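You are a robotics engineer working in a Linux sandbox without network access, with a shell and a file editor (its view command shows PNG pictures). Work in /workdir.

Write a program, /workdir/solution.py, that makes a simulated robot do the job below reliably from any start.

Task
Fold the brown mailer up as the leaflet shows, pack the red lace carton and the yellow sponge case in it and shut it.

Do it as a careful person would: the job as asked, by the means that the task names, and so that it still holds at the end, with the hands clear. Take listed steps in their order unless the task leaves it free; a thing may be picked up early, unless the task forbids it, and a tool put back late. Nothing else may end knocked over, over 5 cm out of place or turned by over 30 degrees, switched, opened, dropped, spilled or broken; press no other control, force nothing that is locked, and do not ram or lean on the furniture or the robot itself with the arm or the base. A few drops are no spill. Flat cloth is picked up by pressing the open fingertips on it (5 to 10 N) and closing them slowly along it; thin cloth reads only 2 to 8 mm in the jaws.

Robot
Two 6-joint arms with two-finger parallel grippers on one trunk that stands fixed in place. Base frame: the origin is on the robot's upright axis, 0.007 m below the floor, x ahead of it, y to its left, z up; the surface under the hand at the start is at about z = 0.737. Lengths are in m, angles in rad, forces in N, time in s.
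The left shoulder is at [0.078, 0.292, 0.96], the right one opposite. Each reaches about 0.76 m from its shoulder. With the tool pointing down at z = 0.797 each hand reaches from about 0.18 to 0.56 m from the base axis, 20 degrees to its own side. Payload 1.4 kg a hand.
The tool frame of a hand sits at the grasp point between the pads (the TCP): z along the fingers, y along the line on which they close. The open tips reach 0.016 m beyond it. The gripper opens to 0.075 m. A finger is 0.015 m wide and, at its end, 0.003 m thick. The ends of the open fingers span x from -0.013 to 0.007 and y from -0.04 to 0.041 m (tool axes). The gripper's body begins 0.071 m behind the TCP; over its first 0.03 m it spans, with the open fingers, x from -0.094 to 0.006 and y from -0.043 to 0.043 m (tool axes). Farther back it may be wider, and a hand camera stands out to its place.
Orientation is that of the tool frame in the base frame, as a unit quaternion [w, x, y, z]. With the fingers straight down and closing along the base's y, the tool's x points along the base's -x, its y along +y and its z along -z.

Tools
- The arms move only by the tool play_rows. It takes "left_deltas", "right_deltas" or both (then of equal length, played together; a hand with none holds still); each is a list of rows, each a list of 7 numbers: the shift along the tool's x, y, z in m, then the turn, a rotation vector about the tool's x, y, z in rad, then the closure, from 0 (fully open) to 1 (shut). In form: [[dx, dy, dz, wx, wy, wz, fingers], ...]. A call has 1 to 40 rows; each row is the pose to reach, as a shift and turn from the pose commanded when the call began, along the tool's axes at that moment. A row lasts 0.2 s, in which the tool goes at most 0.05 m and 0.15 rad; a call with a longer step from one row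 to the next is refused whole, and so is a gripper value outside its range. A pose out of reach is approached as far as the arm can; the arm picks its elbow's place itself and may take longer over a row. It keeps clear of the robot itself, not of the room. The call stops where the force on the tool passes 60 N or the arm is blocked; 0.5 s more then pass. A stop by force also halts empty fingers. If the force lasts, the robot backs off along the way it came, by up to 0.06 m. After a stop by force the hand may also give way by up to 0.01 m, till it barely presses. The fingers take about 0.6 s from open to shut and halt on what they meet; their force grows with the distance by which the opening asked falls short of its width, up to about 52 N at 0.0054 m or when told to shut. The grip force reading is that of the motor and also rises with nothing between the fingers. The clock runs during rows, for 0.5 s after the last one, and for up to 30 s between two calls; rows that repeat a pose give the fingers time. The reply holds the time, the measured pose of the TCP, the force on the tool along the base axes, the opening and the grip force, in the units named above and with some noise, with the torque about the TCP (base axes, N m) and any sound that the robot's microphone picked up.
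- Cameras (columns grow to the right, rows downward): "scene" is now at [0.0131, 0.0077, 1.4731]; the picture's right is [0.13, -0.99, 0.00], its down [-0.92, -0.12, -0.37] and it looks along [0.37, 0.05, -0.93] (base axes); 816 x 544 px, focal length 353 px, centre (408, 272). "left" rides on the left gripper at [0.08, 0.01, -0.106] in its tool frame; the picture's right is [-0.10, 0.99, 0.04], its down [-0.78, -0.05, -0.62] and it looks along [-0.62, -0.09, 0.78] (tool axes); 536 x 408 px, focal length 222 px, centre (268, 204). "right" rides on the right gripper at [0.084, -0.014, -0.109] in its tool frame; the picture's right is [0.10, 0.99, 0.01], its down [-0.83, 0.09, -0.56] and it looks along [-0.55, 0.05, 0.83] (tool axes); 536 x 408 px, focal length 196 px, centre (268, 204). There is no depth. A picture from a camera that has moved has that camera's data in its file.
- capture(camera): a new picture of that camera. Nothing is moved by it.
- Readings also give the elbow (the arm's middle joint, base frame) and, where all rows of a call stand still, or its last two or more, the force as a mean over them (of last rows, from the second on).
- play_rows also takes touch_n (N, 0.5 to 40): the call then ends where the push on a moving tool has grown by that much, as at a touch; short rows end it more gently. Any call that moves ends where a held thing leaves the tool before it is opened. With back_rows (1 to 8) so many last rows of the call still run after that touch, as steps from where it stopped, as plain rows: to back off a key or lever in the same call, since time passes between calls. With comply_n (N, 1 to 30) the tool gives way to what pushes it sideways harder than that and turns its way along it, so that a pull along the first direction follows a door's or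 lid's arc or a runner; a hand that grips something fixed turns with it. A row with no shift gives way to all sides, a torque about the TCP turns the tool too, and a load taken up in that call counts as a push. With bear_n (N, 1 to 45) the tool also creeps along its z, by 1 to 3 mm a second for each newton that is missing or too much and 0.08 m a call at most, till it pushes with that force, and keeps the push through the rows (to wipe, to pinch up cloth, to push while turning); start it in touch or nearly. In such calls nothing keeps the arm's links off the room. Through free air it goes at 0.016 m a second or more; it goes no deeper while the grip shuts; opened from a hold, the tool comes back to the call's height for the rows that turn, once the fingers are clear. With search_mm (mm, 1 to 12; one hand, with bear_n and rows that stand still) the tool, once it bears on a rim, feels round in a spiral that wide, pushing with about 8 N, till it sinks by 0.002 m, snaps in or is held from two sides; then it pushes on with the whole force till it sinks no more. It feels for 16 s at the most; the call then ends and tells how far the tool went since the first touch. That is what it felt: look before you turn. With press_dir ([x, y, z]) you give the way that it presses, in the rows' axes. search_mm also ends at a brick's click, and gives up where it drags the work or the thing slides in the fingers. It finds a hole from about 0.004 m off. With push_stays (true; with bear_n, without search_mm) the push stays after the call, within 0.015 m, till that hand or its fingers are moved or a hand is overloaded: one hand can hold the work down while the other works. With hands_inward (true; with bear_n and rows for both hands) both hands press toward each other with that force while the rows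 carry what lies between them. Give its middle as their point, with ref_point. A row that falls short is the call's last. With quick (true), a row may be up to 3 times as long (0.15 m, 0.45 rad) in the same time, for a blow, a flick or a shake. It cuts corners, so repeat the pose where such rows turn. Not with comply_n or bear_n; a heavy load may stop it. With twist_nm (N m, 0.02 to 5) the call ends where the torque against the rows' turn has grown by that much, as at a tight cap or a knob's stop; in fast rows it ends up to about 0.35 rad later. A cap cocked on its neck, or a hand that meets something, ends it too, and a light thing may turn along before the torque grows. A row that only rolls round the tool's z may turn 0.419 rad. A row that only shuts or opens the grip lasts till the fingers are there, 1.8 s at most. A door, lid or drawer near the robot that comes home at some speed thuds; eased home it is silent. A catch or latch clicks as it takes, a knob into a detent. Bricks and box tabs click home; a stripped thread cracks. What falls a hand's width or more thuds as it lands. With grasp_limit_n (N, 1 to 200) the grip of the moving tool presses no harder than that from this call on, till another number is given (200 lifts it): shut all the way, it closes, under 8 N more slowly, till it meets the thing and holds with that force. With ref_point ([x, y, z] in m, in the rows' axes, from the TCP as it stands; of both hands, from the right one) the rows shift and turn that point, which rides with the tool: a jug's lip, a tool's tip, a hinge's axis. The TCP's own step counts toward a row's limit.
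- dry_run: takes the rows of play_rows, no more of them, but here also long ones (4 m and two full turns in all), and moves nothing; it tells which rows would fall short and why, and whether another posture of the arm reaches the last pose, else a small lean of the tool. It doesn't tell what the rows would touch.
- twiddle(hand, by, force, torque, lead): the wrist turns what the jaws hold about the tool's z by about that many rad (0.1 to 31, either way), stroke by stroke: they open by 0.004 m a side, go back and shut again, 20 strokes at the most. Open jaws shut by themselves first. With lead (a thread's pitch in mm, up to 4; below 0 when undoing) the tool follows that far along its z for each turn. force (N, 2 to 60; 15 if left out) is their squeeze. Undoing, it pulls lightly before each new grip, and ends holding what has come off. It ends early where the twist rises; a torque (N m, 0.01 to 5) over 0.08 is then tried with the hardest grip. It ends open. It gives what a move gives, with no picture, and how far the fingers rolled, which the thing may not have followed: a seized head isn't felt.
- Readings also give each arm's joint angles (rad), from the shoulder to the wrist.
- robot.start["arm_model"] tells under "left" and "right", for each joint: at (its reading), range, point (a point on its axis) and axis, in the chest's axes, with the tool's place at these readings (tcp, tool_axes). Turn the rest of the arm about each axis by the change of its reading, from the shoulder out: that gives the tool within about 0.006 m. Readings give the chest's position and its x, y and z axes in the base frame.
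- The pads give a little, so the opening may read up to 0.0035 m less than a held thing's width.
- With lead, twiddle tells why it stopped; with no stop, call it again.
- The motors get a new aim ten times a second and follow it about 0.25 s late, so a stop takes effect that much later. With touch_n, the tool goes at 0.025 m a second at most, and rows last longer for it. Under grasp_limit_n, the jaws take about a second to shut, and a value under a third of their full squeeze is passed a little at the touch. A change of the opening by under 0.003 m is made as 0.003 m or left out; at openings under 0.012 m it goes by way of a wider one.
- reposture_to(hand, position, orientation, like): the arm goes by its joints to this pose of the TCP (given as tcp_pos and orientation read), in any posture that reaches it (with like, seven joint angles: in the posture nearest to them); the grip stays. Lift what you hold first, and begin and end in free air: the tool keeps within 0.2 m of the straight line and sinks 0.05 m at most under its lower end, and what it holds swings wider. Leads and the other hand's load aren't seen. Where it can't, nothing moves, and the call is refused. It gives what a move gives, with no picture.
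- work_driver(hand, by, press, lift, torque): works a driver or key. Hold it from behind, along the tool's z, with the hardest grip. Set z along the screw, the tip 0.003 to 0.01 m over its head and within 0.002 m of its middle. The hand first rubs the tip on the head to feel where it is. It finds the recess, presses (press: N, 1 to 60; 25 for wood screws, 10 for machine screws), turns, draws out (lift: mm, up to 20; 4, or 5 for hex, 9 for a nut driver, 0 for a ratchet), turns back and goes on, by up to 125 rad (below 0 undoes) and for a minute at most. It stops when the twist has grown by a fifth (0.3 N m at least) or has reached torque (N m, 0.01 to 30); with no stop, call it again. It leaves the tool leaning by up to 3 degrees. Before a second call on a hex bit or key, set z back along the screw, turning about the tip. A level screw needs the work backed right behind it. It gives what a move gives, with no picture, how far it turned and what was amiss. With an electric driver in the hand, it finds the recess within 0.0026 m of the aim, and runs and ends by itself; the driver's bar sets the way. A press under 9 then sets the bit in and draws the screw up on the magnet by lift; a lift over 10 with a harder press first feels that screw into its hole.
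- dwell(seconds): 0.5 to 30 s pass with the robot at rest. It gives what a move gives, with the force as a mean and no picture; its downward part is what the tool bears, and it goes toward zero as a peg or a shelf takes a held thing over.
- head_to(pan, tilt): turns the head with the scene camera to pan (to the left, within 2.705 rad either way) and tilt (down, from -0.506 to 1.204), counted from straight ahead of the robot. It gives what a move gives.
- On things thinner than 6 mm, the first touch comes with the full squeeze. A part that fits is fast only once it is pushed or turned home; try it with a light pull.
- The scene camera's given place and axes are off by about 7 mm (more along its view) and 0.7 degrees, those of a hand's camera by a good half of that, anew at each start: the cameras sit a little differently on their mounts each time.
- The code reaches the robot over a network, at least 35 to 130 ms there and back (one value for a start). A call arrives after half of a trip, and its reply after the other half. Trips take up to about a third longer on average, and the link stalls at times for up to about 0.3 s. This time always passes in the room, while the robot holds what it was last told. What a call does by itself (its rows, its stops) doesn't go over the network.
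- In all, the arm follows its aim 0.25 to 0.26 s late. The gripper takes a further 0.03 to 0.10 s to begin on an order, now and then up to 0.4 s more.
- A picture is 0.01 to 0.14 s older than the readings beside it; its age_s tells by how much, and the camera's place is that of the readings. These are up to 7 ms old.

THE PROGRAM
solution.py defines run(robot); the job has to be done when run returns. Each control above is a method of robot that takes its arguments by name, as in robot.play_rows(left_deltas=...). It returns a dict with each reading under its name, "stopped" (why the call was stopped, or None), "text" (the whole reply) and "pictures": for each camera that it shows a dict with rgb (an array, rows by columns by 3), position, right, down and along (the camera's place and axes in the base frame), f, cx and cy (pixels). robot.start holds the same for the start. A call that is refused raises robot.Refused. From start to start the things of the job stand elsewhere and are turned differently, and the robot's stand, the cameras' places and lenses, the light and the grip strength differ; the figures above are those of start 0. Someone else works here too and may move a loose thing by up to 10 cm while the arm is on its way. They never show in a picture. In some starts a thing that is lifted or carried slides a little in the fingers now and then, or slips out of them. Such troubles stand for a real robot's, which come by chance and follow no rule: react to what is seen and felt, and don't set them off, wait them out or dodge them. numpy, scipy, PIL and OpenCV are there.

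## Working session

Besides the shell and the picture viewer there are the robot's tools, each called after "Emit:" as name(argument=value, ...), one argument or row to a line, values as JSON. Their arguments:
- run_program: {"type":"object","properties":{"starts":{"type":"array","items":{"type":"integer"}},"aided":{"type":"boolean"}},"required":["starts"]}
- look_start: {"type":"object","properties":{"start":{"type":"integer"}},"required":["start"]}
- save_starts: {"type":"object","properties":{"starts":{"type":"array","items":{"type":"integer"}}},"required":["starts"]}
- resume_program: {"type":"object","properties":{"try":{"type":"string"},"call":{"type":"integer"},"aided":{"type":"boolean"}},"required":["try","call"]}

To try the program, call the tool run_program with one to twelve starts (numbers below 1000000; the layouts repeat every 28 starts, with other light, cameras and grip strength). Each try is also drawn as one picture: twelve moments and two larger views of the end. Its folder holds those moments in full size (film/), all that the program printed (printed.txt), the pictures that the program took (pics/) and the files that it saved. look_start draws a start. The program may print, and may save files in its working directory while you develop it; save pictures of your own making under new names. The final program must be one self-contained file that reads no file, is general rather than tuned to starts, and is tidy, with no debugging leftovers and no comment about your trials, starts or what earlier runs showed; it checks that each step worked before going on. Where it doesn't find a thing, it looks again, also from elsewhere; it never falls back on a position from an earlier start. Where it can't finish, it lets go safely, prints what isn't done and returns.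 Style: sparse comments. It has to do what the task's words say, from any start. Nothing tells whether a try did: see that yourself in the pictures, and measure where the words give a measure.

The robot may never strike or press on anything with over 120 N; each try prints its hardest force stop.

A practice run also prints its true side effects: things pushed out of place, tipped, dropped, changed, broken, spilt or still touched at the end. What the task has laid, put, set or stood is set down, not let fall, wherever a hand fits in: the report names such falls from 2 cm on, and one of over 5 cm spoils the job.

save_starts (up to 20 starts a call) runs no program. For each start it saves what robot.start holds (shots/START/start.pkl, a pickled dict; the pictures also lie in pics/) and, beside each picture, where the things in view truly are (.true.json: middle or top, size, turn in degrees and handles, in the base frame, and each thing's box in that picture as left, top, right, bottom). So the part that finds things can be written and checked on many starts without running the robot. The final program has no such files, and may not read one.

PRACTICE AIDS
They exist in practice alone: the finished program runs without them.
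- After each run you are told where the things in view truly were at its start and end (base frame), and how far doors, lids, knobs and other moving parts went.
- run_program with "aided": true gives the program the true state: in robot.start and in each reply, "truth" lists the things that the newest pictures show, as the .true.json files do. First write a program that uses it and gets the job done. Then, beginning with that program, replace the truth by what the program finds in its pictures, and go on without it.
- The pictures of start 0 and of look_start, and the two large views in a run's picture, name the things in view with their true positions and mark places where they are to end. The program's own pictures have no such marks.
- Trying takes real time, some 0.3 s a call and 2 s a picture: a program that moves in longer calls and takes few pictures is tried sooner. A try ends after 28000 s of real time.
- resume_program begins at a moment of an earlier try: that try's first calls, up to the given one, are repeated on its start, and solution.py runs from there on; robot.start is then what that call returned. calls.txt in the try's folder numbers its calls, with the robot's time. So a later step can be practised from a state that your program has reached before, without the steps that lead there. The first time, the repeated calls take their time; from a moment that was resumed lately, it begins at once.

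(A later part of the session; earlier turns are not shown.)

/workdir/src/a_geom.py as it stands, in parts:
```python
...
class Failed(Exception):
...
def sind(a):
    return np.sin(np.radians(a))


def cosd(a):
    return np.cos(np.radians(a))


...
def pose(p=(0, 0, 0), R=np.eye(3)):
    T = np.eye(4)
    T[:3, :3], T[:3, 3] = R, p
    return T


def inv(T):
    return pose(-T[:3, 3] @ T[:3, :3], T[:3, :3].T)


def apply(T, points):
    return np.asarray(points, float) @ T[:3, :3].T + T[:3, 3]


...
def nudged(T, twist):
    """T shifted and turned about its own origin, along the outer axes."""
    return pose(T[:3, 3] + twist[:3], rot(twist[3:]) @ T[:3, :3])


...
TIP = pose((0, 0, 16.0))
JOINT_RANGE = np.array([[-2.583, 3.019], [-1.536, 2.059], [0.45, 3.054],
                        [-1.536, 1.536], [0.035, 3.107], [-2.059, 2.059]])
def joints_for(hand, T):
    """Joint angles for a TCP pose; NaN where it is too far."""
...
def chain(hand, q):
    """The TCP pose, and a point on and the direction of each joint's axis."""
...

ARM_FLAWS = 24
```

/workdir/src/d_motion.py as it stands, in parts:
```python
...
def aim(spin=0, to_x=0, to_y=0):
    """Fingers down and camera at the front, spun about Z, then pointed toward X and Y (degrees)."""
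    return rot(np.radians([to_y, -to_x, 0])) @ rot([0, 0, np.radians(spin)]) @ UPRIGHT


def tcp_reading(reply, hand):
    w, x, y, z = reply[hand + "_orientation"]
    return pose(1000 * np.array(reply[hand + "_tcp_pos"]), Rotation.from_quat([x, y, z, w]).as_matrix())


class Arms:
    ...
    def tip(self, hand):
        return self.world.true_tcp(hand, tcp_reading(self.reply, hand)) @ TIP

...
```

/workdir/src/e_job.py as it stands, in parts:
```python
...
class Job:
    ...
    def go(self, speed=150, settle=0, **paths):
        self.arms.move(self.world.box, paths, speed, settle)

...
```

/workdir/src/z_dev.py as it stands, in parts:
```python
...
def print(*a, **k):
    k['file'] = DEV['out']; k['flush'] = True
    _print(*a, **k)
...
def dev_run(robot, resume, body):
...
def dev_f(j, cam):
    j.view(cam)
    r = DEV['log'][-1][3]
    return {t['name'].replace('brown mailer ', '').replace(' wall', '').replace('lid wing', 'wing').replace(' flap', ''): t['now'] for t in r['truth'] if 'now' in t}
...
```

```bash
cd /workdir && cat src/c_world.py src/d_motion.py src/e_job.py src/z_dev.py dev/x.py dev/build.sh dev/log dev/show.py
```

```text
# ---------------------------------------------------------------- seeing

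def camera_reading(picture):
    R = np.stack([picture[k] for k in ("right", "down", "along")], 1)
    return pose(1000 * np.array(picture["position"]), Rotation.from_matrix(R).as_matrix())


def sample(image, uv):
    return map_coordinates(image, [uv[..., 1], uv[..., 0]], order=1, mode="nearest")


class View:
    def __init__(self, camera, picture):
        self.camera, self.reading = camera, camera_reading(picture)
        self.f, self.centre = picture["f"], np.array([picture["cx"], picture["cy"]]) - 0.5
        self.rgb = np.asarray(picture["rgb"])
        self.size = np.array(self.rgb.shape[1::-1])
        self.red = cv2.GaussianBlur(self.rgb[..., 0].astype(np.float32), (0, 0), 0.6)
        logs = np.log(cv2.GaussianBlur(self.rgb.astype(np.float32), (0, 0), 0.8) + 3)
        self.warmth, self.blueness = logs[..., 0] - logs[..., 1], logs[..., 2] - logs[..., 1]

    def project(self, C, points):
        d = (points - C[:3, 3]) @ C[:3, :3]
        return self.centre + self.f * d[..., :2] / np.maximum(d[..., 2:], 1e-3)

    def shows(self, uv, margin=5):
        return ((uv > margin) & (uv < self.size - 1 - margin)).all(-1)


class World:
    """One Gaussian belief about the flaws of arms and cameras, the mailer's place and its folds."""

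    LENS = {"scene": np.arange(0, 6), "left": np.arange(6, 12), "right": np.arange(12, 18)}
    ARM = {"left": 18 + np.arange(ARM_FLAWS), "right": 18 + ARM_FLAWS + np.arange(ARM_FLAWS)}
    PLACE = 18 + 2 * ARM_FLAWS + np.arange(4)
    FOLD = PLACE[-1] + 1 + np.arange(len(CREASES))
    PLAY = FOLD[-1] + 1 + np.arange(6)

    def __init__(self, start):
        self.mount = {h: inv(tcp_reading(start, h)) @ camera_reading(start["pictures"][h]) for h in HANDS}
        self.x = np.zeros(self.PLAY[-1] + 1)
        self.P = np.eye(len(self.x))
        self.reset(self.LENS["scene"], 0, [5, 5, 8, 0.008, 0.008, 0.008])
        for h in HANDS:
            self.reset(self.LENS[h], 0, [3, 3, 6, 0.005, 0.005, 0.005])
        self.reset(self.PLACE, [380, 0, 732, -90], [100, 100, 8, 30])
        self.reset(self.FOLD, 0, 0.05)
        self.hues = {}

    def reset(self, index, value, spread):
        self.x[index] = value
        self.P[index, :] = self.P[:, index] = 0
        self.P[index, index] = np.square(spread)

    def expect(self, crease, angle, spread):
        self.reset(self.FOLD[CREASES.index(crease)], angle, spread)

    def loosen(self, shift, turn):
        self.P[self.PLACE, self.PLACE] += np.square([shift, shift, 0, turn])

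    @property
    def box(self):
        return planar(*self.x[self.PLACE])

    @property
    def folds(self):
        return dict(zip(CREASES, self.x[self.FOLD]))

    def true_tcp(self, hand, T):
        q = joints_for(hand, T)
        if np.isnan(q).any():
            raise Failed(f"a pose is out of the {hand} arm's reach")
        return nudged(T, error_basis(hand, q) @ self.x[self.ARM[hand]])

    def command_for(self, hand, wanted):
        T = wanted
        for _ in range(3):
            T = nudged(T, between(self.true_tcp(hand, T), wanted))
        if joint_margin(joints_for(hand, T)) < 0.02:
            print(hand, np.round(wanted, 2), joints_for(hand, T))  # DEV
            raise Failed(f"a pose is out of the {hand} arm's range")
        return T

    def camera(self, view):
        """The camera's true pose, and its derivative (a twist about the lens) by the belief."""
        name, J = view.camera, np.zeros((6, len(self.x)))
        C = view.reading
        if name in HANDS:
            T = C @ inv(self.mount[name])
            J[:, self.ARM[name]] = error_basis(name, joints_for(name, T))
            J[:, self.PLAY] = np.eye(6)
            C = nudged(T, J @ self.x) @ self.mount[name]
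            J[:3] += np.cross(J[3:].T, C[:3, 3] - T[:3, 3]).T
        e = self.x[self.LENS[name]]
        J[:, self.LENS[name]] = np.kron(np.eye(2), C[:3, :3])
        return C @ pose(e[:3], rot(e[3:])), J

    def outline(self, view, C):
        """Visible points of the mailer's silhouette: panel, place, pixel and outward normal."""
        poses = self.box @ panel_poses(self.folds)
        R, eye = poses[EDGE_PANEL, :3, :3], C[:3, 3]
        points = np.einsum("nij,nj->ni", R, EDGE_POINT) + poses[EDGE_PANEL, :3, 3]
        tangents = np.einsum("nij,nj->ni", R, EDGE_TANGENT)
        across = unit(np.cross(points - eye, tangents))
        across *= np.sign((across * np.cross(R[:, :, 2], tangents)).sum(1))[:, None]
        points += HALF_THICKNESS * np.sign((across * R[:, :, 2]).sum(1))[:, None] * R[:, :, 2]
        uv = view.project(C, points)
        t = unit(view.project(C, points + tangents) - uv)
        normals = np.c_[-t[:, 1], t[:, 0]]
        gain = ((view.project(C, points + across) - uv) * normals).sum(1)
        normals *= np.sign(gain)[:, None]
        keep = view.shows(uv)
        for pixels in (1, 4):
            beside = points + across * pixels / np.maximum(abs(gain), 0.05)[:, None]
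            keep[keep] = first_hit(poses, eye, beside[keep])[1] < 0
        return EDGE_PANEL[keep], points[keep], uv[keep], normals[keep]

    def slopes(self, view, C, J_camera, panel, points, normals):
        """How far each edge point moves across its edge in the picture, by the belief."""
        uv = view.project(C, points)
        g = np.stack([((view.project(C, points + 0.1 * e) - uv) * normals).sum(1) * 10 for e in np.eye(3)], 1)
        J = -np.hstack([g, np.cross(points - C[:3, 3], g)]) @ J_camera
        J[:, self.PLACE] = np.c_[g, np.radians(np.cross(points - self.box[:3, 3], g)[:, 2])]
        for k, T in enumerate((self.box @ panel_poses(self.folds))[1:]):
            _, point, axis, _ = PANELS[CREASES[k]]
            moment = np.cross(points - apply(T, point), g) @ T[:3, :3] @ axis
            J[:, self.FOLD[k]] = np.radians(moment) * CARRIES[panel, k]
        return J

    def find_edges(self, view, uv, normals, reach):
        """Offset of the best step from card to table along each normal, and where there is one."""
        card, table = self.hues[view.camera]
        steps = np.arange(-np.ceil(reach.max()) - 3, np.ceil(reach.max()) + 3.01, 0.5)
        line = uv[:, None] + normals[:, None] * steps[:, None]
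        share = (sample(view.warmth, line) - table) / (card - table)
        red = sample(view.red, line)
        offsets = steps[6:-6]
        drop = red[:, 5:-7] - red[:, 7:-5]
        score = drop * (share[:, :-12] > 0.72) * (share[:, 12:] < 0.33) * (red[:, 2:-10] > 1.15 * red[:, 10:-2])
        score = score * np.maximum(1 - 0.5 * (offsets / reach[:, None]) ** 2, 0) * (abs(offsets) <= reach[:, None])
        best = score.argmax(1)
        near = np.maximum(drop, 0) ** 2 * (abs(offsets - offsets[best][:, None]) <= 1.5)
        return near @ offsets / (near.sum(1) + 1e-9), score.max(1) > 2

    def observe(self, view, rounds=9):
        """Fits the belief to a picture; gives the number of edge points that then agree."""
        self.reset(self.PLAY, 0, [0.6, 0.6, 0.5, 0.002, 0.002, 0.002])
        x0, information = self.x.copy(), np.linalg.inv(self.P)
        for k in range(rounds):
            C, J_camera = self.camera(view)
            panel, points, uv, normals = self.outline(view, C)
            if len(uv) < 15:
                self.x = x0
                return 0
            J = self.slopes(view, C, J_camera, panel, points, normals)
            spread = np.sqrt(np.einsum("ni,ni->n", J @ self.P, J))
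            reach = np.clip(3 * spread, 0, 40) * 0.65 ** max(k - 1, 0) + 2.5
            offset, found = self.find_edges(view, uv, normals, reach)
            scale = np.maximum(reach / 3.5, 0.8)
            weight = found / (1 + (offset / scale) ** 2) / 1.2 ** 2
            H = information + J.T @ (J * weight[:, None])
            self.x = self.x + np.linalg.solve(H, J.T @ (weight * offset) - information @ (self.x - x0))
        self.P = np.linalg.inv(H)
        agree = found & (abs(offset) < 1.5)
        dev_seen(self, view, uv, agree)  # DEV
        return int(agree.sum())

    def search_blank(self, view, reach, turns):
        """Best place and turn of the flat blank within reach of the believed ones, and its score."""
        cell, half = 4, 85
        x, y, z, yaw = self.x[self.PLACE]
        span = cell * np.arange(-half - reach // cell, half + reach // cell + 1)
        X, Y = np.meshgrid(x + span, y + span)
        uv = view.project(self.camera(view)[0], np.stack([X, Y, 0 * X + z + 3], -1))
        seen = view.shows(uv, 1)
        warmth = sample(view.warmth, uv)
        table = np.percentile(warmth[seen], 12)
        level = warmth - table
        sign = ((seen & (level > 0.22) & (level < 0.75)) * 1.0 - (seen & (level < 0.12))).astype(np.float32)
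        best = (-np.inf,)
        for turn in yaw + turns:
            mask = np.zeros((2 * half + 1,) * 2, np.uint8)
            for _, _, _, outline in PANELS.values():
                corners = apply(planar(0, 0, 0, turn), outline)[:, :2] / cell + half
                cv2.fillPoly(mask, [np.round(corners).astype(np.int32)], 1)
            rim = cv2.dilate(mask, np.ones((15, 15), np.uint8))
            _, score, _, (i, j) = cv2.minMaxLoc(cv2.matchTemplate(sign, (2.0 * mask - rim).astype(np.float32),
                                                                 cv2.TM_CCORR))
            if score / rim.sum() > best[0]:
                best = (score / rim.sum(), i, j, turn, mask > 0, rim > mask)
        score, i, j, turn, inside, around = best
        window = np.s_[j:j + 2 * half + 1, i:i + 2 * half + 1]
        if score > 0.15:
            self.hues[view.camera] = (np.median(warmth[window][inside & (sign[window] > 0)]),
                                      np.median(warmth[window][around & (sign[window] < 0)]))
        return np.array([x + span[i + half], y + span[j + half], z, turn]), score


# ---------------------------------------------------------------- moving

UPRIGHT = np.array([[0, -1, 0], [-1, 0, 0], [0, 0, -1.0]])
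AHEAD = planar(0, 0, 0, -90)


def aim(spin=0, to_x=0, to_y=0):
    """Fingers down and camera at the front, spun about Z, then pointed toward X and Y (degrees)."""
    return rot(np.radians([to_y, -to_x, 0])) @ rot([0, 0, np.radians(spin)]) @ UPRIGHT


def tcp_reading(reply, hand):
    w, x, y, z = reply[hand + "_orientation"]
    return pose(1000 * np.array(reply[hand + "_tcp_pos"]), Rotation.from_quat([x, y, z, w]).as_matrix())


class Arms:
    """Moves the true fingertips along waypoints: (position, orientation, opening)."""

    def __init__(self, robot, world):
        self.robot, self.world, self.reply = robot, world, robot.start
        self.command = {h: tcp_reading(robot.start, h) for h in HANDS}
        self.opening = {h: min(1000 * robot.start[h + "_width"], MAX_OPENING) for h in HANDS}
        self.heard = ""

    def target(self, hand):
        return self.world.true_tcp(hand, self.command[hand]) @ TIP

    def tip(self, hand):
        return self.world.true_tcp(hand, tcp_reading(self.reply, hand)) @ TIP

    def width(self, hand):
        return 1000 * self.reply[hand + "_width"]

    def move(self, frame, paths, speed=150, settle=0, **options):
        """Both hands pass their n-th waypoints together; speed is in mm/s."""
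        tracks = {h: [(self.target(h), self.opening[h])] for h in paths}
        for i in range(max(map(len, paths.values()))):
            legs, count = {}, 1
            for h, path in paths.items():
                p, R, opening = path[min(i, len(path) - 1)]
                T, was = tracks[h][-1]
                twist = between(T, frame @ pose(p, R))
                legs[h] = T, twist, was, opening
                count = max(count, np.linalg.norm(twist[:3]) / (0.2 * speed),
                            np.linalg.norm(twist[3:]) / 0.13, abs(opening - was) / 25)
            count = int(np.ceil(count - 0.02))
            for h, (T, twist, was, opening) in legs.items():
                tracks[h] += [(nudged(T, twist * k / count), was + (opening - was) * k / count)
                              for k in range(1, count + 1)]
        rows = {h: [(self.world.command_for(h, T @ inv(TIP)), opening)
                    for T, opening in track[1:] + track[-1:] * settle] for h, track in tracks.items()}
        for i in range(0, max(map(len, rows.values())), 40):
            self.play({h: r[i:i + 40] for h, r in rows.items()}, options)

    def play(self, rows, options):
        deltas = {}
        for h, track in rows.items():
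            steps = [(inv(self.command[h]) @ T, opening) for T, opening in track]
            deltas[h + "_deltas"] = [np.r_[D[:3, 3] / 1000, rotvec(D[:3, :3]),
                                           np.clip(1 - opening / MAX_OPENING, 0, 1)].tolist()
                                     for D, opening in steps]
        self.reply = self.robot.play_rows(**deltas, **options)
        for h, track in rows.items():
            self.command[h], self.opening[h] = track[-1]
        dev_played(self, rows)  # DEV
        if self.reply["stopped"]:
            for h in rows:
                self.command[h] = tcp_reading(self.reply, h)
            raise Failed("a move was stopped: " + str(self.reply["stopped"]))


# ---------------------------------------------------------------- the job

class Job:
    def __init__(self, robot):
        self.robot = robot
        self.world = World(robot.start)
        self.arms = Arms(robot, self.world)

    def view(self, camera):
        reply = self.robot.capture(camera=camera)
        dev_truth(reply)  # DEV
        DEV['log'].append(['pic', DEV['call'], camera, reply, self.world.x.copy(), self.world.P.copy()])  # DEV
        return View(camera, reply["pictures"][camera])

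    def look(self, camera):
        count = self.world.observe(self.view(camera))
        DEV['log'][-1] += [self.world.x.copy(), self.world.P.copy()]  # DEV
        return count

    def go(self, speed=150, settle=0, **paths):
        self.arms.move(self.world.box, paths, speed, settle)

    def park(self, *hands):
        self.arms.move(AHEAD, {h: [((SIDE[h] * 400, 300, 930), aim(), 0)] for h in hands}, 220)

    def find_blank(self):
        world = self.world
        self.park(*HANDS)
        view = self.view("scene")
        place, score = world.search_blank(view, 240, np.arange(-72, 73, 3))
        print('blank', place, score, world.hues)  # DEV
        world.reset(world.PLACE, place, [30, 30, 8, 5])
        world.observe(view)

    def calibrate(self):
        world = self.world
        x, y, z, _ = world.x[world.PLACE]
        frame = planar(x, y, z, -90)
        stations = [(130, -30, 170, 0, 0, 10), (150, 0, 70, 0, 0, 0), (130, 0, 70, -75, -25, 0),
                    (130, 130, 80, 0, 0, 35), (150, 20, 90, 45, -35, 0)]
        for k, (dx, dy, dz, spin, to_x, to_y) in enumerate(stations):
            self.arms.move(frame, {h: [((s * dx, dy, dz), aim(s * spin, s * to_x, to_y), 0)]
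                                   for h, s in SIDE.items()}, 200, settle=2)
            for h in HANDS:
                view = self.view(h)
                if k == 0:
                    world.search_blank(view, 60, np.arange(-8, 9, 2))
                world.observe(view)


import pickle, time, os
np.set_printoptions(precision=1, suppress=True, linewidth=200)
DEV = dict(n=0, log=[], verbose=True, call=0, out=None)
_print = print
def print(*a, **k):
    k['file'] = DEV['out']; k['flush'] = True
    _print(*a, **k)
class Counted:
    def __init__(s, r): s.r = r; s.start = r.start; s.Refused = r.Refused
    def __getattr__(s, n):
        def f(**k):
            out = getattr(s.r, n)(**k); DEV['call'] += 1
            return out
        return f
def dev_played(arms, rows):
    r = arms.reply
    DEV['log'].append(('play', DEV['call'], {k: v for k, v in r.items() if k != 'pictures'}, dict(arms.command), dict(arms.opening), arms.world.x.copy(), arms.world.P.copy()))
    extra = [l for l in r['text'].split('\n') if not l.startswith(('left_', 'right_', 'left joints', 'right joints', 'chest', 'head', 'time_s'))]
    B = inv(arms.world.box)
    s = '#%d t%.0f' % (DEV['call'], r['time_s'])
    for h in HANDS:
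        p = (B @ arms.tip(h))[:3, 3]; e = p - (B @ arms.target(h))[:3, 3]
        if h in rows or np.linalg.norm(e - DEV.get('e' + h, e)) > 1.5:
            DEV['e' + h] = e
            s += ' | %s %s e%s F%s w%.0f' % (h[0].upper() if h in rows else h[0], p.round(0).astype(int).tolist(), e.round(1).tolist(), (B[:3, :3] @ r[h + '_contact_force']).round(0).astype(int).tolist(), arms.width(h))
    if DEV['verbose'] or extra: print(s.replace(', ', ','), *extra)
def dev_draw(world, view, im=None, k=1):
    im = view.rgb.copy() if im is None else im
    C = world.camera(view)[0]
    poses = world.box @ panel_poses(world.folds)
    pts = np.einsum('nij,nj->ni', poses[EDGE_PANEL, :3, :3], EDGE_POINT) + poses[EDGE_PANEL, :3, 3]
    vis = first_hit(poses, C[:3, 3], pts)[0] > np.linalg.norm(pts - C[:3, 3], axis=1) - 4
    uv = view.project(C, pts[vis])
    for u in uv[view.shows(uv)]: cv2.circle(im, tuple(np.round((u + .5) * k - .5).astype(int)), 0 if k == 1 else 1, (0, 255, 255), -1)
    return im
def dev_seen(world, view, uv, agree):
    DEV['n'] += 1
    im = dev_draw(world, view)
    for u, a in zip(uv, agree): cv2.circle(im, tuple(np.round(u).astype(int)), 1, (255, 0, 255) if a else (255, 0, 0), -1)
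    cv2.imwrite('seen_%02d.jpg' % DEV['n'], im[..., ::-1])
    print('  seen', DEV['n'], view.camera, agree.sum(), 'of', len(uv), world.x[world.PLACE], dev_short({k: v for k, v in world.folds.items() if abs(v) > 1}))
def dev_short(f):
    return ' '.join('%s=%.0f' % (k.replace('left ', 'L').replace('right ', 'R').replace('front ear', 'fe').replace('back ear', 'be'), v) for k, v in f.items())
def dev_truth(r):
    if 'truth' not in r: return
    f = {}
    for t in r['truth']:
        n = t['name'].replace('brown mailer ', '').replace(' wall', '').replace('lid wing', 'wing').replace(' flap', '')
        if 'now' in t: f[n] = t['now']
        if n == 'brown mailer': print('  TRUE', t['centre'], t['yaw'], 'tilt', t['tilt'], end=' ')
    print(dev_short({k: f[k] for k in CREASES if k in f and abs(f[k]) > 0.6}))
    return f
def dev_run(robot, resume, body):
    DEV['out'] = open('log.txt', 'w')
    robot = Counted(robot)
    if resume:
        run, call = resume; DEV['call'] = call
        log = pickle.load(open('/workdir/runs/%s/log.pkl' % run, 'rb'))
        if run.startswith('006'): log = log[:1] + [(e[0], e[1] - 1, *e[2:]) for e in log[1:]]
        robot.start = log[0][3]
    job = Job(robot)
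    if resume:
        job.world.mount, job.world.hues = log[0][1:3]
        e = [e for e in log if e[0] == 'play' and e[1] <= call][-1]
        job.arms.command, job.arms.opening, job.arms.reply = dict(e[3]), dict(e[4]), e[2]
        e = [e for e in log[1:] if e[1] <= call][-1]
        job.world.x, job.world.P = e[-2].copy(), e[-1].copy()
    DEV['log'].append(('head', job.world.mount, job.world.hues, robot.start))
    if resume: DEV['log'] += [e for e in log[1:] if e[1] <= call and e[0] == 'play']
    try:
        body(job)
    except Exception:
        import traceback; print(''.join(l for l in traceback.format_exc().splitlines(True) if not l.strip().startswith(('~', '^'))))
    pickle.dump(DEV['log'], open('log.pkl', 'wb'))
def dev_tr(j, cam='scene'):
    v = j.view(cam); return v
def dev_f(j, cam):
    j.view(cam)
    r = DEV['log'][-1][3]
    return {t['name'].replace('brown mailer ', '').replace(' wall', '').replace('lid wing', 'wing').replace(' flap', ''): t['now'] for t in r['truth'] if 'now' in t}
def dev_dry(robot, deltas):
    r = robot.dry_run(**deltas)
    if r['text'] not in DEV.setdefault('dry', set()): print('DRY', {k: v for k, v in r.items() if k != 'truth'})
    DEV['dry'].add(r['text'])
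def pad(p,R,w,toward):
    y=R[:,1]*np.sign(R[:,1]@toward)
    return (np.array(p)+y*w/2,R,w)
def body(j):
    L=aim(0,20,0)
    j.go(left=[((20,-90,60),L,0)],right=[((200,-92,60),aim(0,-20,0),40)])
    j.go(60,1,left=[((20,-90,10),L,0),((20,-90,-14),L,0)])
    for tilt,pre in ((15,10),(35,10),(55,10),(70,10)):
        print('try',tilt,pre)
        R=aim(0,-tilt,0)
        P=lambda x,z: pad((x,-92,z),R,75,(-1,0,0))
        def rep(): print('   pad',apply(inv(j.world.box)@j.arms.tip('right'),[0,-37.5,0]))
        j.go(80,1,right=[P(180,25),P(176,-5)]); rep()
        j.go(20,1,right=[P(168-pre,-4)]); rep()
        j.view('right')
        for z in (0,3,6,14):
            j.go(20,0,right=[P(168-pre,z)]); rep()
            f=dev_f(j,'right')
            if z>4 and f['right front ear']<1: break
        j.go(80,0,right=[P(185,25)])
def run(robot): dev_run(robot, ('006_start13',17), body)
#!/bin/bash
# usage: build.sh exp.py
cd /workdir && cat src/a_geom.py src/b_model.py src/c_world.py src/d_motion.py src/e_job.py src/z_dev.py dev/$1 > solution.py && python3 -m py_compile solution.py
#!/bin/bash
d=$(ls -d /workdir/runs/${1:-*} | tail -1); echo $d; cut -c1-190 $d/log.txt
#!/usr/bin/env python3
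import sys,glob,os; sys.path.insert(0,'/workdir/dev')
from util import *
# show.py [run] [slice] [cols] [scale] [seen]
a=sys.argv[1:]+[None]*5
run=sorted(glob.glob('/workdir/runs/'+(a[0] if a[0] not in (None,'-') else '*')))[-1]
fs=sorted(glob.glob(run+'/seen_*.jpg')) if a[4] else [f for f in sorted(glob.glob(run+'/pics/*.png')) if not os.path.basename(f).startswith('000')]
if a[1] and a[1]!='-': fs=eval('fs[%s]'%a[1]) if ':' in a[1] else [fs[int(i)] for i in a[1].split(',')]
ims=[]
for f in fs:
    im=cv2.imread(f)[...,::-1]
    im=im[20:428,140:676] if im.shape[1]>600 else im[::-1,::-1]
    k=float(a[3] or .75); im=cv2.resize(im,None,fx=k,fy=k,interpolation=cv2.INTER_AREA if k<1 else cv2.INTER_CUBIC)
    im=(255*(im/255.)**.8).astype(np.uint8)
    cv2.putText(im,os.path.basename(f)[:-4],(3,14),0,.5,(255,255,0),1); ims.append(im)
if ims: save('a.jpg',grid(ims,int(a[2] or 3)))
```

View /workdir/start0/pics/000_scene.png

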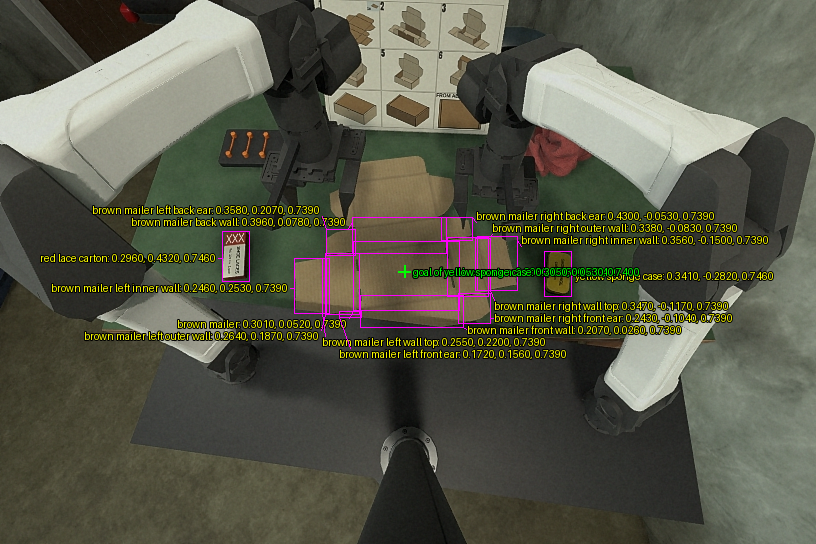

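```bash
cd /workdir && cat dev/util.py dev/t2.py; ls runs runs/012_start13; cat shots/13/pics/*scene.true.json | head -c 3500; ls pics
```

```text
import json,pickle,numpy as np,cv2,glob
from scipy.spatial.transform import Rotation as Rot
np.set_printoptions(precision=3,suppress=True,linewidth=200)
def truth(s):
    T={}
    for c in ['scene','left','right']:
        for t in json.load(open(f'/workdir/shots/{s}/pics/000_{c}.true.json'))['things']: T[t['name']]=t
    return T
def tpose(T):
    m=T['brown mailer']; c=np.array(m['centre']); a=np.radians(m['yaw'])
    if 'brown mailer right inner wall' in T and 'brown mailer left inner wall' in T:
        v=np.array(T['brown mailer right inner wall']['centre'])-T['brown mailer left inner wall']['centre']; a=np.arctan2(v[1],v[0])
    c[2]=(c[2]+sum(m['foot_top_z'])/2)/2
    M=np.eye(4); M[:3,:3]=Rot.from_rotvec([0,0,a]).as_matrix(); M[:3,3]=c
    return M
def start(s): return pickle.load(open(f'/workdir/shots/{s}/start.pkl','rb'))
def loadpic(path):
    d=json.load(open(path.replace('.png','.json')))
    for k in ('position','right','down','along'): d[k]=np.array(d[k])
    d['rgb']=cv2.imread(path)[:,:,::-1].copy()
    return d
def proj(p,P):
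    d=P-p['position']
    z=d@p['along']
    return np.stack([p['cx']+p['f']*(d@p['right'])/z,p['cy']+p['f']*(d@p['down'])/z],-1)
def rectify(p,M,x0=-260,x1=260,y0=-150,y1=340,k=3,z=1.5,off=0.5):
    X,Y=np.meshgrid(np.arange(x0*k,x1*k)/k,np.arange(y1*k,y0*k,-1)/k)
    P=np.stack([X,Y,0*X+z],-1)/1000@M[:3,:3].T+M[:3,3]
    uv=(proj(p,P)-off).astype(np.float32)
    return cv2.remap(p['rgb'],uv[...,0],uv[...,1],cv2.INTER_CUBIC)
def save(name,im): cv2.imwrite('/workdir/pics/'+name,np.clip(im,0,255).astype(np.uint8)[...,::-1] if im.ndim==3 else np.clip(im,0,255).astype(np.uint8))
def grid(ims,n):
    ims=list(ims)
    h=max(i.shape[0] for i in ims); w=max(i.shape[1] for i in ims)
    ims=[cv2.copyMakeBorder(np.ascontiguousarray(i),0,h-i.shape[0],0,w-i.shape[1],cv2.BORDER_CONSTANT) for i in ims]
    while len(ims)%n: ims.append(np.zeros_like(ims[0]))
    return np.vstack([np.hstack(ims[i:i+n]) for i in range(0,len(ims),n)])
import sys,os,time; sys.path.insert(0,'/workdir'); os.chdir('/tmp')
from solution import *
np.set_printoptions(precision=3)
A=[];B=[];JJ=[];FF=[]
for run in ('006_start13','010_start13','012_start13'):
    for e in pickle.load(open(f'/workdir/runs/{run}/log.pkl','rb')):
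        if e[0]!='play':continue
        for h in ('right',):
            r=e[2]; q=np.delete(r[h+'_joint angles'],2); qc=joints_for(h,e[3][h]); T,p,a=chain(h,q)
            J=np.hstack([np.cross(a,T[:3,3]-p)/1000,a]); W=np.r_[r[h+'_contact_force'],r[h+'_moment']]
            A.append(q-qc);B.append(J@W)
A=np.array(A);B=np.array(B)
for j in range(6):
    k=np.polyfit(B[:,j],A[:,j],1); print(j,'K',1/k[0],'off',k[1],'res',np.std(A[:,j]-np.polyval(k,B[:,j])),'range',A[:,j].min(),A[:,j].max())
    o=np.argsort(B[:,j]); print('   ',[(round(float(B[i,j]),2),int(A[i,j]*1000)) for i in o[[0,2,5,10,20,40,60,-20,-10,-6,-3,-1]]])
runs:
003_start4
004_start1
004_start13
005_start13
005_start21
006_start13
007_start13
008_start13
009_start13
010_start13
011_start13
012_start13

runs/012_start13:
calls.txt
film
film.png
log.pkl
log.txt
pics
printed.txt
solution.py
{"time_s": 0.0, "things": [{"name": "brown mailer", "centre": [0.386, 0.013, 0.733], "size": [0.216, 0.133, 0.003], "yaw": -95.0, "tilt": 0, "foot_top_z": [0.732, 0.735], "box": [366, 252, 469, 319]}, {"name": "red lace carton", "centre": [0.41, 0.41, 0.741], "size": [0.11, 0.046, 0.018], "yaw": 165.0, "tilt": 0, "foot_top_z": [0.732, 0.75], "box": [229, 238, 273, 285]}, {"name": "brown mailer inside", "top": [0.39, 0.013, 0.735], "size": [0.172, 0.106], "yaw": -95.0}, {"name": "yellow sponge case", "centre": [0.406, -0.316, 0.741], "size": [0.096, 0.048, 0.018], "yaw": -24.0, "tilt": 0, "foot_top_z": [0.732, 0.75], "box": [548, 266, 582, 308]}, {"name": "brown mailer right front ear", "centre": [0.278, -0.113, 0.733], "handles": [[0.28, -0.137, 0.733]], "moves": "turns", "axis": [-1.0, 0.09, 0.0], "pivot": [0.279, -0.083, 0.733], "now": -0.0, "shut_open": [90.0, 0.0], "box": [459, 320, 490, 348]}, {"name": "brown mailer left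 wall top", "centre": [0.402, 0.187, 0.733], "moves": "turns", "axis": [1.0, -0.09, 0.0], "pivot": [0.402, 0.184, 0.733], "now": 0.0, "shut_open": [90.0, 0.0], "box": [336, 249, 353, 298]}, {"name": "brown mailer left outer wall", "centre": [0.399, 0.152, 0.733], "moves": "turns", "axis": [1.0, -0.09, 0.0], "pivot": [0.396, 0.121, 0.733], "now": 0.0, "shut_open": [90.0, 0.0], "box": [338, 248, 379, 304]}, {"name": "brown mailer left front ear", "centre": [0.302, 0.156, 0.733], "handles": [[0.308, 0.18, 0.733]], "moves": "turns", "axis": [1.0, -0.09, 0.0], "pivot": [0.297, 0.126, 0.733], "now": -0.0, "shut_open": [90.0, 0.0], "box": [335, 301, 367, 329]}, {"name": "brown mailer right outer wall", "centre": [0.374, -0.126, 0.733], "moves": "turns", "axis": [-1.0, 0.09, 0.0], "pivot": [0.377, -0.095, 0.733], "now": 0.0, "shut_open": [90.0, 0.0], "box": [463, 266, 497, 325]}, {"name": "brown mailer left inner wall", "centre": [0.405, 0.221, 0.733], "handles": [[0.407, 0.245, 0.733]], "moves": "turns", "axis": [1.0, -0.09, 0.0], "pivot": [0.402, 0.19, 0.733], "now": 0.0, "shut_open": [90.0, 0.0], "box": [310, 246, 350, 297]}, {"name": "brown mailer right wall top", "centre": [0.371, -0.161, 0.733], "moves": "turns", "axis": [-1.0, 0.09, 0.0], "pivot": [0.371, -0.158, 0.733], "now": 0.0, "shut_open": [90.0, 0.0], "box": [493, 271, 499, 323]}, {"name": "brown mailer right inner wall", "centre": [0.368, -0.195, 0.733], "handles": [[0.366, -0.218, 0.733]], "moves": "turns", "axis": [-1.0, 0.09, 0.0], "pivot": [0.37, -0.164, 0.733], "now": 0.0, "shut_open": [90.0, 0.0], "box": [496, 272, 527, 327]}, {"name": "brown mailer front wall", "centre": [0.289, 0.022, 0.733], "moves": "turns", "axis": [0.09, 1.0, 0.0], "pivot": [0.32, 0.019, 0.733], "now": 0.0, "shut_open": [90.0, 0.0], "box":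 [361, 303, 462, 347]}, {"name": "brown mailer left back ear", "centre": [0.495, 0.139, 0.733], "handles": [[0.493, 0.164, 0.733]], "moves": "turns", "axis": [1.0, -0.09, 0.0], "pivot": [0.494, 0.109, 0.733], "now": 0.0, "shut_open": [90.0, 0.0], "box": [356, 231, 385, 252]}, {"name": "brown mailer right back ear", "centre": [0.471, -0.13, 0.733], "handles": [[0.465, -0.154, 0.733]], "moves": "turns", "axis": [-1.0, 0.09, 0.0], "pivot": [0.475, -0.1, 0.733], "now": 0.0, "shut_open": [90.0, 0.0], "box": [468, 248, 495, 269]}, {"name": "brown mailer back wall", "centre": [0.484, 0.004, 0.733], "moves": "turns", "axis": [-0.09, -1.0, 0.0], "pivot": [0.453, 0.007, 0.733], "now": -0.0, "shut_open": [90.0, 0.0], "box": [380, 231, 470, 266]}]}a.jpg
b.jpg
m0.jpg
m1.jpg
```

```bash
cd /workdir && python3 - <<'E'
import re
s=open('src/a_geom.py').read()
s=s.replace('''ARM_FLAWS = 24
''','''ARM_FLAWS = 24


def give(hand, tip, force):
    """The twist by which a command has to lie beyond the fingertips for them to push with a force."""
    _, points, axes = chain(hand, joints_for(hand, tip @ inv(TIP)))
    J = np.hstack([np.cross(axes, tip[:3, 3] - points), axes])
    return J[:, :3] @ force / JOINT_STIFFNESS @ J
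''')
s=s.replace('''JOINT_RANGE = ''','''JOINT_STIFFNESS = 1000 * np.array([270, 400, 400, 35, 28, 16])
JOINT_RANGE = ''')
open('src/a_geom.py','w').write(s)
s=open('src/d_motion.py').read()
s=s.replace('''        if self.reply["stopped"]:
            for h in rows:
                self.command[h] = tcp_reading(self.reply, h)
            raise Failed("a move was stopped: " + str(self.reply["stopped"]))''','''        if self.reply["stopped"] or "out of reach" in self.reply["text"]:
            for h in rows:
                self.command[h] = tcp_reading(self.reply, h)
            raise Failed("a move fell short: " + str(self.reply["stopped"] or "out of reach"))''')
open('src/d_motion.py','w').write(s)
s=open('src/e_job.py').read()
s=s.replace('''    def park(''','''    def pushing(self, hand, waypoint, force):
        p, R, opening = waypoint
        box = self.world.box
        T = inv(box) @ nudged(box @ pose(p, R), give(hand, box @ pose(p, R), box[:3, :3] @ force))
        return T[:3, 3], T[:3, :3], opening

    def park(''')
open('src/e_job.py','w').write(s)
E
cat > dev/x.py <<'E'
def pad(p,R,w,toward):
    y=R[:,1]*np.sign(R[:,1]@toward)
    return (np.array(p)+y*w/2,R,w)
def body(j):
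    L=aim(0,20,0)
    j.go(left=[((-40,-90,60),L,0)],right=[((200,-92,60),aim(0,-20,0),40)])
    j.go(60,1,left=[((-40,-90,10),L,0),((-40,-90,-14),L,0)])
    R=aim(0,-25,0)
    def P(x,z,fx=0,fz=0): return j.pushing('right',pad((x,-92,z),R,75,(-1,0,0)),(fx,0,fz))
    def rep(): print('   pad',apply(inv(j.world.box)@j.arms.tip('right'),[0,-37.5,0]))
    j.go(80,1,right=[P(180,25),P(176,0,0,-8)]); rep()
    j.go(20,1,right=[P(168,0,-3,-8),P(168,0,-14,-6)]); rep()
    for a in (0,5,10,20):
        j.go(20,0,right=[P(105+63*cosd(a),63*sind(a),-14,0)]); rep()
        f=dev_f(j,'right')
    j.go(20,0,right=[P(145,15)]); rep()
    f=dev_f(j,'right')
    j.go(20,0,right=[P(125,20)]); rep()
    f=dev_f(j,'right')
    j.go(80,0,right=[P(200,25)])
    f=dev_f(j,'right')
    j.robot.dwell(seconds=10)
    f=dev_f(j,'right')
def run(robot): dev_run(robot, ('006_start13',17), body)
E
dev/build.sh x.py; python3 -c "import mujoco" 2>&1 | tail -1
```

```text
(no output)
```

Emit:
resume_program(
  try="006_start13",
  call=17,
  aided=true,
)

```text
start 13: the program ran to its end; ended at 47 s after 20 calls; force stops 0; side effects: mailer front is still touched; picture: runs/013_start13/film.png
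truly, at the start (base frame, m): brown mailer middle [0.386, 0.013, 0.733], turned -95.0 degrees; red lace carton middle [0.41, 0.41, 0.741], turned 165.0 degrees; brown mailer inside top [0.39, 0.013, 0.735], turned -95.0 degrees; yellow sponge case middle [0.406, -0.316, 0.741], turned -24.0 degrees; brown mailer right front ear middle [0.278, -0.113, 0.733], turned to -0.0 degrees (shut 90.0, open 0.0); brown mailer left wall top middle [0.402, 0.187, 0.733], turned to 0.0 degrees (shut 90.0, open 0.0); brown mailer left outer wall middle [0.399, 0.152, 0.733], turned to 0.0 degrees (shut 90.0, open 0.0); brown mailer left front ear middle [0.302, 0.156, 0.733], turned to -0.0 degrees (shut 90.0, open 0.0); brown mailer right outer wall middle [0.374, -0.126, 0.733], turned to 0.0 degrees (shut 90.0, open 0.0); brown mailer left inner wall middle [0.405, 0.221, 0.733], turned to 0.0 degrees (shut 90.0, open 0.0); brown mailer right wall top middle [0.371, -0.161, 0.733], turned to 0.0 degrees (shut 90.0, open 0.0); brown mailer right inner wall middle [0.368, -0.195, 0.733], turned to 0.0 degrees (shut 90.0, open 0.0); brown mailer front wall middle [0.289, 0.022, 0.733], turned to 0.0 degrees (shut 90.0, open 0.0); brown mailer left back ear middle [0.495, 0.139, 0.733], turned to 0.0 degrees (shut 90.0, open 0.0); brown mailer right back ear middle [0.471, -0.13, 0.733], turned to 0.0 degrees (shut 90.0, open 0.0); brown mailer back wall middle [0.484, 0.004, 0.733], turned to -0.0 degrees (shut 90.0, open 0.0)
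truly, at the end (base frame, m): brown mailer middle [0.386, 0.013, 0.733], turned -95.0 degrees; red lace carton middle [0.41, 0.41, 0.741], turned 165.0 degrees; brown mailer inside top [0.39, 0.012, 0.735], turned -95.0 degrees; yellow sponge case middle [0.406, -0.316, 0.741], turned -24.0 degrees; brown mailer front wall middle [0.289, 0.021, 0.733], turned to 0.0 degrees (shut 90.0, open 0.0); brown mailer right front ear middle [0.278, -0.113, 0.733], turned to 0.0 degrees (shut 90.0, open 0.0); brown mailer left front ear middle [0.302, 0.155, 0.733], turned to 0.0 degrees (shut 90.0, open 0.0); brown mailer right wall top middle [0.371, -0.162, 0.733], turned to -0.0 degrees (shut 90.0, open 0.0); brown mailer right outer wall middle [0.374, -0.127, 0.733], turned to 0.0 degrees (shut 90.0, open 0.0); brown mailer right inner wall middle [0.367, -0.196, 0.733], turned to -0.0 degrees (shut 90.0, open 0.0); brown mailer left outer wall middle [0.399, 0.152, 0.733], turned to 0.0 degrees (shut 90.0, open 0.0); brown mailer left wall top middle [0.402, 0.187, 0.733], turned to -0.0 degrees (shut 90.0, open 0.0); brown mailer left inner wall middle [0.405, 0.221, 0.733], turned to -0.0 degrees (shut 90.0, open 0.0); brown mailer back wall middle [0.484, 0.004, 0.733], turned to -0.0 degrees (shut 90.0, open 0.0); brown mailer right back ear middle [0.47, -0.13, 0.733], turned to -0.0 degrees (shut 90.0, open 0.0); brown mailer left back ear middle [0.495, 0.138, 0.733], turned to -0.0 degrees (shut 90.0, open 0.0)
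truly, parts that move: brown mailer right front ear turns from 90 (shut) to 0 (open) degrees: -0 at the start, -0 to -0 on the way, 0 at the end; brown mailer left wall top turns from 90 (shut) to 0 (open) degrees: 0 at the start, 0 to 0 on the way, -0 at the end; brown mailer left outer wall turns from 90 (shut) to 0 (open) degrees: 0 at the start, 0 to 0 on the way, 0 at the end; brown mailer left front ear turns from 90 (shut) to 0 (open) degrees: -0 at the start, -0 to -0 on the way, 0 at the end; brown mailer right outer wall turns from 90 (shut) to 0 (open) degrees: 0 at the start, 0 to 0 on the way, 0 at the end; brown mailer left inner wall turns from 90 (shut) to 0 (open) degrees: 0 at the start, 0 to 0 on the way, -0 at the end; brown mailer right wall top turns from 90 (shut) to 0 (open) degrees: 0 at the start, 0 to 0 on the way, -0 at the end; brown mailer right inner wall turns from 90 (shut) to 0 (open) degrees: 0 at the start, 0 to 0 on the way, -0 at the end
```

```bash
cd /workdir && dev/log
```

```text
/workdir/runs/013_start13
#18 t19 | L [-41,-89,61] e[-0.7,0.8,1.4] F[0,0,3] w0 | R [201,-92,61] e[0.9,0.4,0.5] F[-1,3,0] w40
#19 t22 | L [-40,-94,-2] e[-0.2,-4.2,11.8] F[-12,2,33] w0
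#20 t24 | R [148,-94,12] e[0.7,-1.4,0.0] F[1,-1,2] w75
   pad [182.1 -93.6  -3.2]
#21 t26 | R [119,-88,21] e[0.7,0.0,-0.7] F[0,1,-2] w75
   pad [152.4 -87.9   3.2]
#22 t27 | R [116,-88,24] e[0.9,-0.8,-0.9] F[0,0,0] w75
   pad [148.4 -88.5   5.3]
  TRUE [0.386, 0.013, 0.733] -95.0 tilt 0 
#24 t28 | R [115,-87,29] e[0.7,0.2,-1.7] F[0,1,-1] w75
   pad [147.9 -87.5  10. ]
  TRUE [0.386, 0.013, 0.733] -95.0 tilt 0 
#26 t29 | R [115,-87,34] e[0.8,0.6,-1.3] F[1,1,-2] w75
   pad [147.4 -87.2  15.9]
  TRUE [0.386, 0.013, 0.733] -95.0 tilt 0 
#28 t31 | R [112,-87,46] e[0.6,0.5,-0.4] F[0,-1,-2] w75
   pad [144.3 -87.4  27.4]
  TRUE [0.386, 0.013, 0.733] -95.0 tilt 0 
#30 t32 | R [112,-92,32] e[0.6,-0.3,1.0] F[1,1,2] w75
   pad [145.5 -92.4  15.9]
  TRUE [0.386, 0.013, 0.733] -95.0 tilt 0 
#32 t34 | R [91,-91,37] e[-0.5,0.8,1.1] F[2,-1,1] w75
   pad [124.5 -91.2  21. ]
  TRUE [0.386, 0.013, 0.733] -95.0 tilt 0 
#34 t36 | R [166,-90,40] e[-0.2,1.7,-0.4] F[-1,4,-2] w75
  TRUE [0.386, 0.013, 0.733] -95.0 tilt 0 
  TRUE [0.386, 0.013, 0.733] -95.0 tilt 0 
```

```bash
cd /workdir && cat > dev/x.py <<'E'
def pad(p,R,w,toward):
    y=R[:,1]*np.sign(R[:,1]@toward)
    return (np.array(p)+y*w/2,R,w)
def body(j):
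    L=aim(0,20,0)
    j.go(left=[((-40,-90,60),L,0)],right=[((200,-92,60),aim(0,-20,0),40)])
    j.go(60,1,left=[((-40,-90,10),L,0),((-40,-90,-14),L,0)])
    def P(x,z,fx=0,fz=0): return j.pushing('right',pad((x,-92,z),R,75,(-1,0,0)),(fx,0,fz))
    def rep(): print('   pad',apply(inv(j.world.box)@j.arms.tip('right'),[0,-37.5,0]))
    def ang(): return dev_f(j,'right').get('right front ear',-1)
    for tilt in (25,45,10):
        R=aim(0,-tilt,0)
        j.go(80,1,right=[P(180,25),P(176,-8)]); rep()
        j.go(20,1,right=[P(158,-8),P(165,-3,-14,-6)]); rep()
        for a in (0,5,10,20):
            j.go(20,0,right=[P(102+63*cosd(a),63*sind(a)-3,-14,0)]); rep()
            f=ang()
        if f>5: break
        j.go(80,0,right=[P(200,25)])
    else: return
    for x,z in ((145,15),(125,20),(112,25),(104,30),(92,30)):
        j.go(30,0,right=[P(x,z)]); rep()
        ang()
    j.go(80,0,right=[P(200,25)])
    ang()
    j.robot.dwell(seconds=10)
    ang()
    j.robot.dwell(seconds=30)
    ang()
def run(robot): dev_run(robot, ('006_start13',17), body)
E
dev/build.sh x.py
```

```text
(no output)
```

Emit:
resume_program(
  try="006_start13",
  call=17,
  aided=true,
)

```text
start 13: the program ran to its end; ended at 91 s after 39 calls; force stops 0; side effects: mailer front is still touched; picture: runs/014_start13/film.png
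truly, at the start (base frame, m): brown mailer middle [0.386, 0.013, 0.733], turned -95.0 degrees; red lace carton middle [0.41, 0.41, 0.741], turned 165.0 degrees; brown mailer inside top [0.39, 0.013, 0.735], turned -95.0 degrees; yellow sponge case middle [0.406, -0.316, 0.741], turned -24.0 degrees; brown mailer right front ear middle [0.278, -0.113, 0.733], turned to -0.0 degrees (shut 90.0, open 0.0); brown mailer left wall top middle [0.402, 0.187, 0.733], turned to 0.0 degrees (shut 90.0, open 0.0); brown mailer left outer wall middle [0.399, 0.152, 0.733], turned to 0.0 degrees (shut 90.0, open 0.0); brown mailer left front ear middle [0.302, 0.156, 0.733], turned to -0.0 degrees (shut 90.0, open 0.0); brown mailer right outer wall middle [0.374, -0.126, 0.733], turned to 0.0 degrees (shut 90.0, open 0.0); brown mailer left inner wall middle [0.405, 0.221, 0.733], turned to 0.0 degrees (shut 90.0, open 0.0); brown mailer right wall top middle [0.371, -0.161, 0.733], turned to 0.0 degrees (shut 90.0, open 0.0); brown mailer right inner wall middle [0.368, -0.195, 0.733], turned to 0.0 degrees (shut 90.0, open 0.0); brown mailer front wall middle [0.289, 0.022, 0.733], turned to 0.0 degrees (shut 90.0, open 0.0); brown mailer left back ear middle [0.495, 0.139, 0.733], turned to 0.0 degrees (shut 90.0, open 0.0); brown mailer right back ear middle [0.471, -0.13, 0.733], turned to 0.0 degrees (shut 90.0, open 0.0); brown mailer back wall middle [0.484, 0.004, 0.733], turned to -0.0 degrees (shut 90.0, open 0.0)
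truly, at the end (base frame, m): brown mailer middle [0.386, 0.012, 0.733], turned -95.0 degrees; red lace carton middle [0.41, 0.41, 0.741], turned 165.0 degrees; brown mailer inside top [0.39, 0.011, 0.735], turned -95.0 degrees; yellow sponge case middle [0.406, -0.316, 0.741], turned -24.0 degrees; brown mailer front wall middle [0.289, 0.021, 0.733], turned to 0.0 degrees (shut 90.0, open 0.0); brown mailer right front ear middle [0.279, -0.102, 0.757], turned to 53.3 degrees (shut 90.0, open 0.0); brown mailer left front ear middle [0.302, 0.155, 0.733], turned to 0.0 degrees (shut 90.0, open 0.0); brown mailer right wall top middle [0.37, -0.162, 0.733], turned to -0.0 degrees (shut 90.0, open 0.0); brown mailer right inner wall middle [0.367, -0.196, 0.733], turned to -0.0 degrees (shut 90.0, open 0.0); brown mailer right outer wall middle [0.373, -0.128, 0.733], turned to 0.0 degrees (shut 90.0, open 0.0); brown mailer left outer wall middle [0.399, 0.151, 0.733], turned to 0.0 degrees (shut 90.0, open 0.0); brown mailer left wall top middle [0.402, 0.186, 0.733], turned to -0.0 degrees (shut 90.0, open 0.0); brown mailer left inner wall middle [0.405, 0.22, 0.733], turned to -0.0 degrees (shut 90.0, open 0.0); brown mailer back wall middle [0.484, 0.003, 0.733], turned to -0.0 degrees (shut 90.0, open 0.0); brown mailer right back ear middle [0.47, -0.131, 0.733], turned to -0.0 degrees (shut 90.0, open 0.0); brown mailer left back ear middle [0.494, 0.137, 0.733], turned to -0.0 degrees (shut 90.0, open 0.0)
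truly, parts that move: brown mailer right front ear turns from 90 (shut) to 0 (open) degrees: -0 at the start, -0 to 108.9 on the way, 53.3 at the end; brown mailer left wall top turns from 90 (shut) to 0 (open) degrees: 0 at the start, 0 to 0 on the way, -0 at the end; brown mailer left outer wall turns from 90 (shut) to 0 (open) degrees: 0 at the start, 0 to 0 on the way, 0 at the end; brown mailer left front ear turns from 90 (shut) to 0 (open) degrees: -0 at the start, -0 to -0 on the way, 0 at the end; brown mailer right outer wall turns from 90 (shut) to 0 (open) degrees: 0 at the start, 0 to 0 on the way, 0 at the end; brown mailer left inner wall turns from 90 (shut) to 0 (open) degrees: 0 at the start, 0 to 0 on the way, -0 at the end; brown mailer right wall top turns from 90 (shut) to 0 (open) degrees: 0 at the start, 0 to 0 on the way, -0 at the end; brown mailer right inner wall turns from 90 (shut) to 0 (open) degrees: 0 at the start, 0 to 0 on the way, -0 at the end
```

```bash
cd /workdir && dev/log
```

```text
/workdir/runs/014_start13
#18 t19 | L [-40,-90,62] e[-0.3,0.4,1.7] F[1,3,1] w0 | R [201,-92,61] e[0.6,-0.1,0.6] F[-1,3,0] w40
#19 t22 | L [-40,-94,-2] e[0.3,-4.1,11.7] F[-12,2,33] w0
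#20 t24 | R [144,-93,12] e[2.1,-0.9,3.9] F[5,-2,19] w74
   pad [178.1 -93.   -4.2]
#21 t26 | R [130,-91,13] e[14.8,-3.5,-6.2] F[5,0,3] w75
   pad [164.5 -91.3  -2.9]
#22 t27 | R [130,-91,13] e[18.2,-3.7,-8.9] F[6,1,2] w75
   pad [164.  -91.3  -2.6]
  TRUE [0.386, 0.013, 0.733] -95.0 tilt 0 
#24 t28 | R [130,-91,17] e[18.3,-3.3,-9.9] F[7,0,-2] w75
   pad [163.9 -91.    1.9]
  TRUE [0.386, 0.013, 0.733] -95.0 tilt 0 Rfe=4
#26 t30 | R [129,-91,23] e[18.1,-3.5,-10.1] F[7,5,-2] w75
   pad [163.1 -91.1   7.3]
  TRUE [0.386, 0.013, 0.733] -95.0 tilt 0 Rfe=9
#28 t31 | R [113,-89,41] e[4.7,-1.1,-2.2] F[1,-2,-1] w75
   pad [145.6 -88.9  23.5]
  TRUE [0.386, 0.013, 0.733] -95.0 tilt 0 Rfe=3
#30 t32 | R [166,-91,41] e[0.3,1.2,0.6] F[-1,3,-3] w75
#31 t34 | R [149,-91,23] e[-0.5,0.5,4.6] F[6,-1,14] w74
   pad [175.3 -92.   -3.7]
#32 t37 | R [133,-91,27] e[0.8,0.5,-0.9] F[-1,0,-2] w75
   pad [158.4 -90.7  -0.5]
#33 t38 | R [130,-91,30] e[2.5,0.2,-2.8] F[0,0,0] w75
   pad [155.8 -91.3   2.4]
  TRUE [0.386, 0.013, 0.733] -95.0 tilt 0 Rfe=15
#35 t39 | R [130,-91,35] e[2.2,0.8,-3.0] F[0,0,-3] w75
   pad [155.2 -90.7   7.6]
  TRUE [0.386, 0.013, 0.733] -95.0 tilt 0 Rfe=19
#37 t40 | R [129,-91,40] e[2.0,0.9,-3.2] F[0,0,-2] w75
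   pad [154.2 -90.6  12.8]
  TRUE [0.386, 0.013, 0.733] -95.0 tilt 0 Rfe=23
#39 t41 | R [125,-91,52] e[0.9,0.8,-1.9] F[1,1,-5] w75
   pad [150.2 -90.6  24.6]
  TRUE [0.386, 0.013, 0.733] -95.0 tilt 0 Rfe=34
#41 t42 | R [120,-92,40] e[1.6,-0.3,-1.2] F[2,-4,1] w75
   pad [146.7 -92.1  14. ]
  TRUE [0.386, 0.013, 0.733] -95.0 tilt 0 Rfe=30
#43 t44 | R [101,-93,45] e[2.3,-1.0,-1.4] F[1,2,-2] w75
   pad [127.6 -92.9  18.9]
  TRUE [0.386, 0.013, 0.733] -95.0 tilt 0 Rfe=45
#45 t45 | R [89,-93,48] e[3.1,-1.4,-3.8] F[1,-1,0] w75
   pad [115.7 -93.3  21.8]
  TRUE [0.386, 0.013, 0.733] -95.0 tilt 0 Rfe=67
#47 t46 | R [81,-93,52] e[3.6,-1.4,-4.6] F[2,1,-2] w75
   pad [108.1 -93.3  25.9]
  TRUE [0.386, 0.013, 0.733] -95.0 tilt 0 Rfe=84
#49 t47 | R [67,-94,56] e[2.0,-2.0,-0.9] F[0,3,-2] w75
   pad [ 94.2 -94.1  29.3]
  TRUE [0.386, 0.013, 0.733] -95.0 tilt 0 Rfe=109
#51 t49 | R [173,-92,52] e[-0.6,-0.2,0.1] F[0,1,1] w75
  TRUE [0.386, 0.013, 0.733] -95.0 tilt 0 Rfe=53
  TRUE [0.386, 0.012, 0.733] -95.0 tilt 0 Rfe=53
  TRUE [0.386, 0.012, 0.733] -95.0 tilt 0 Rfe=53
```

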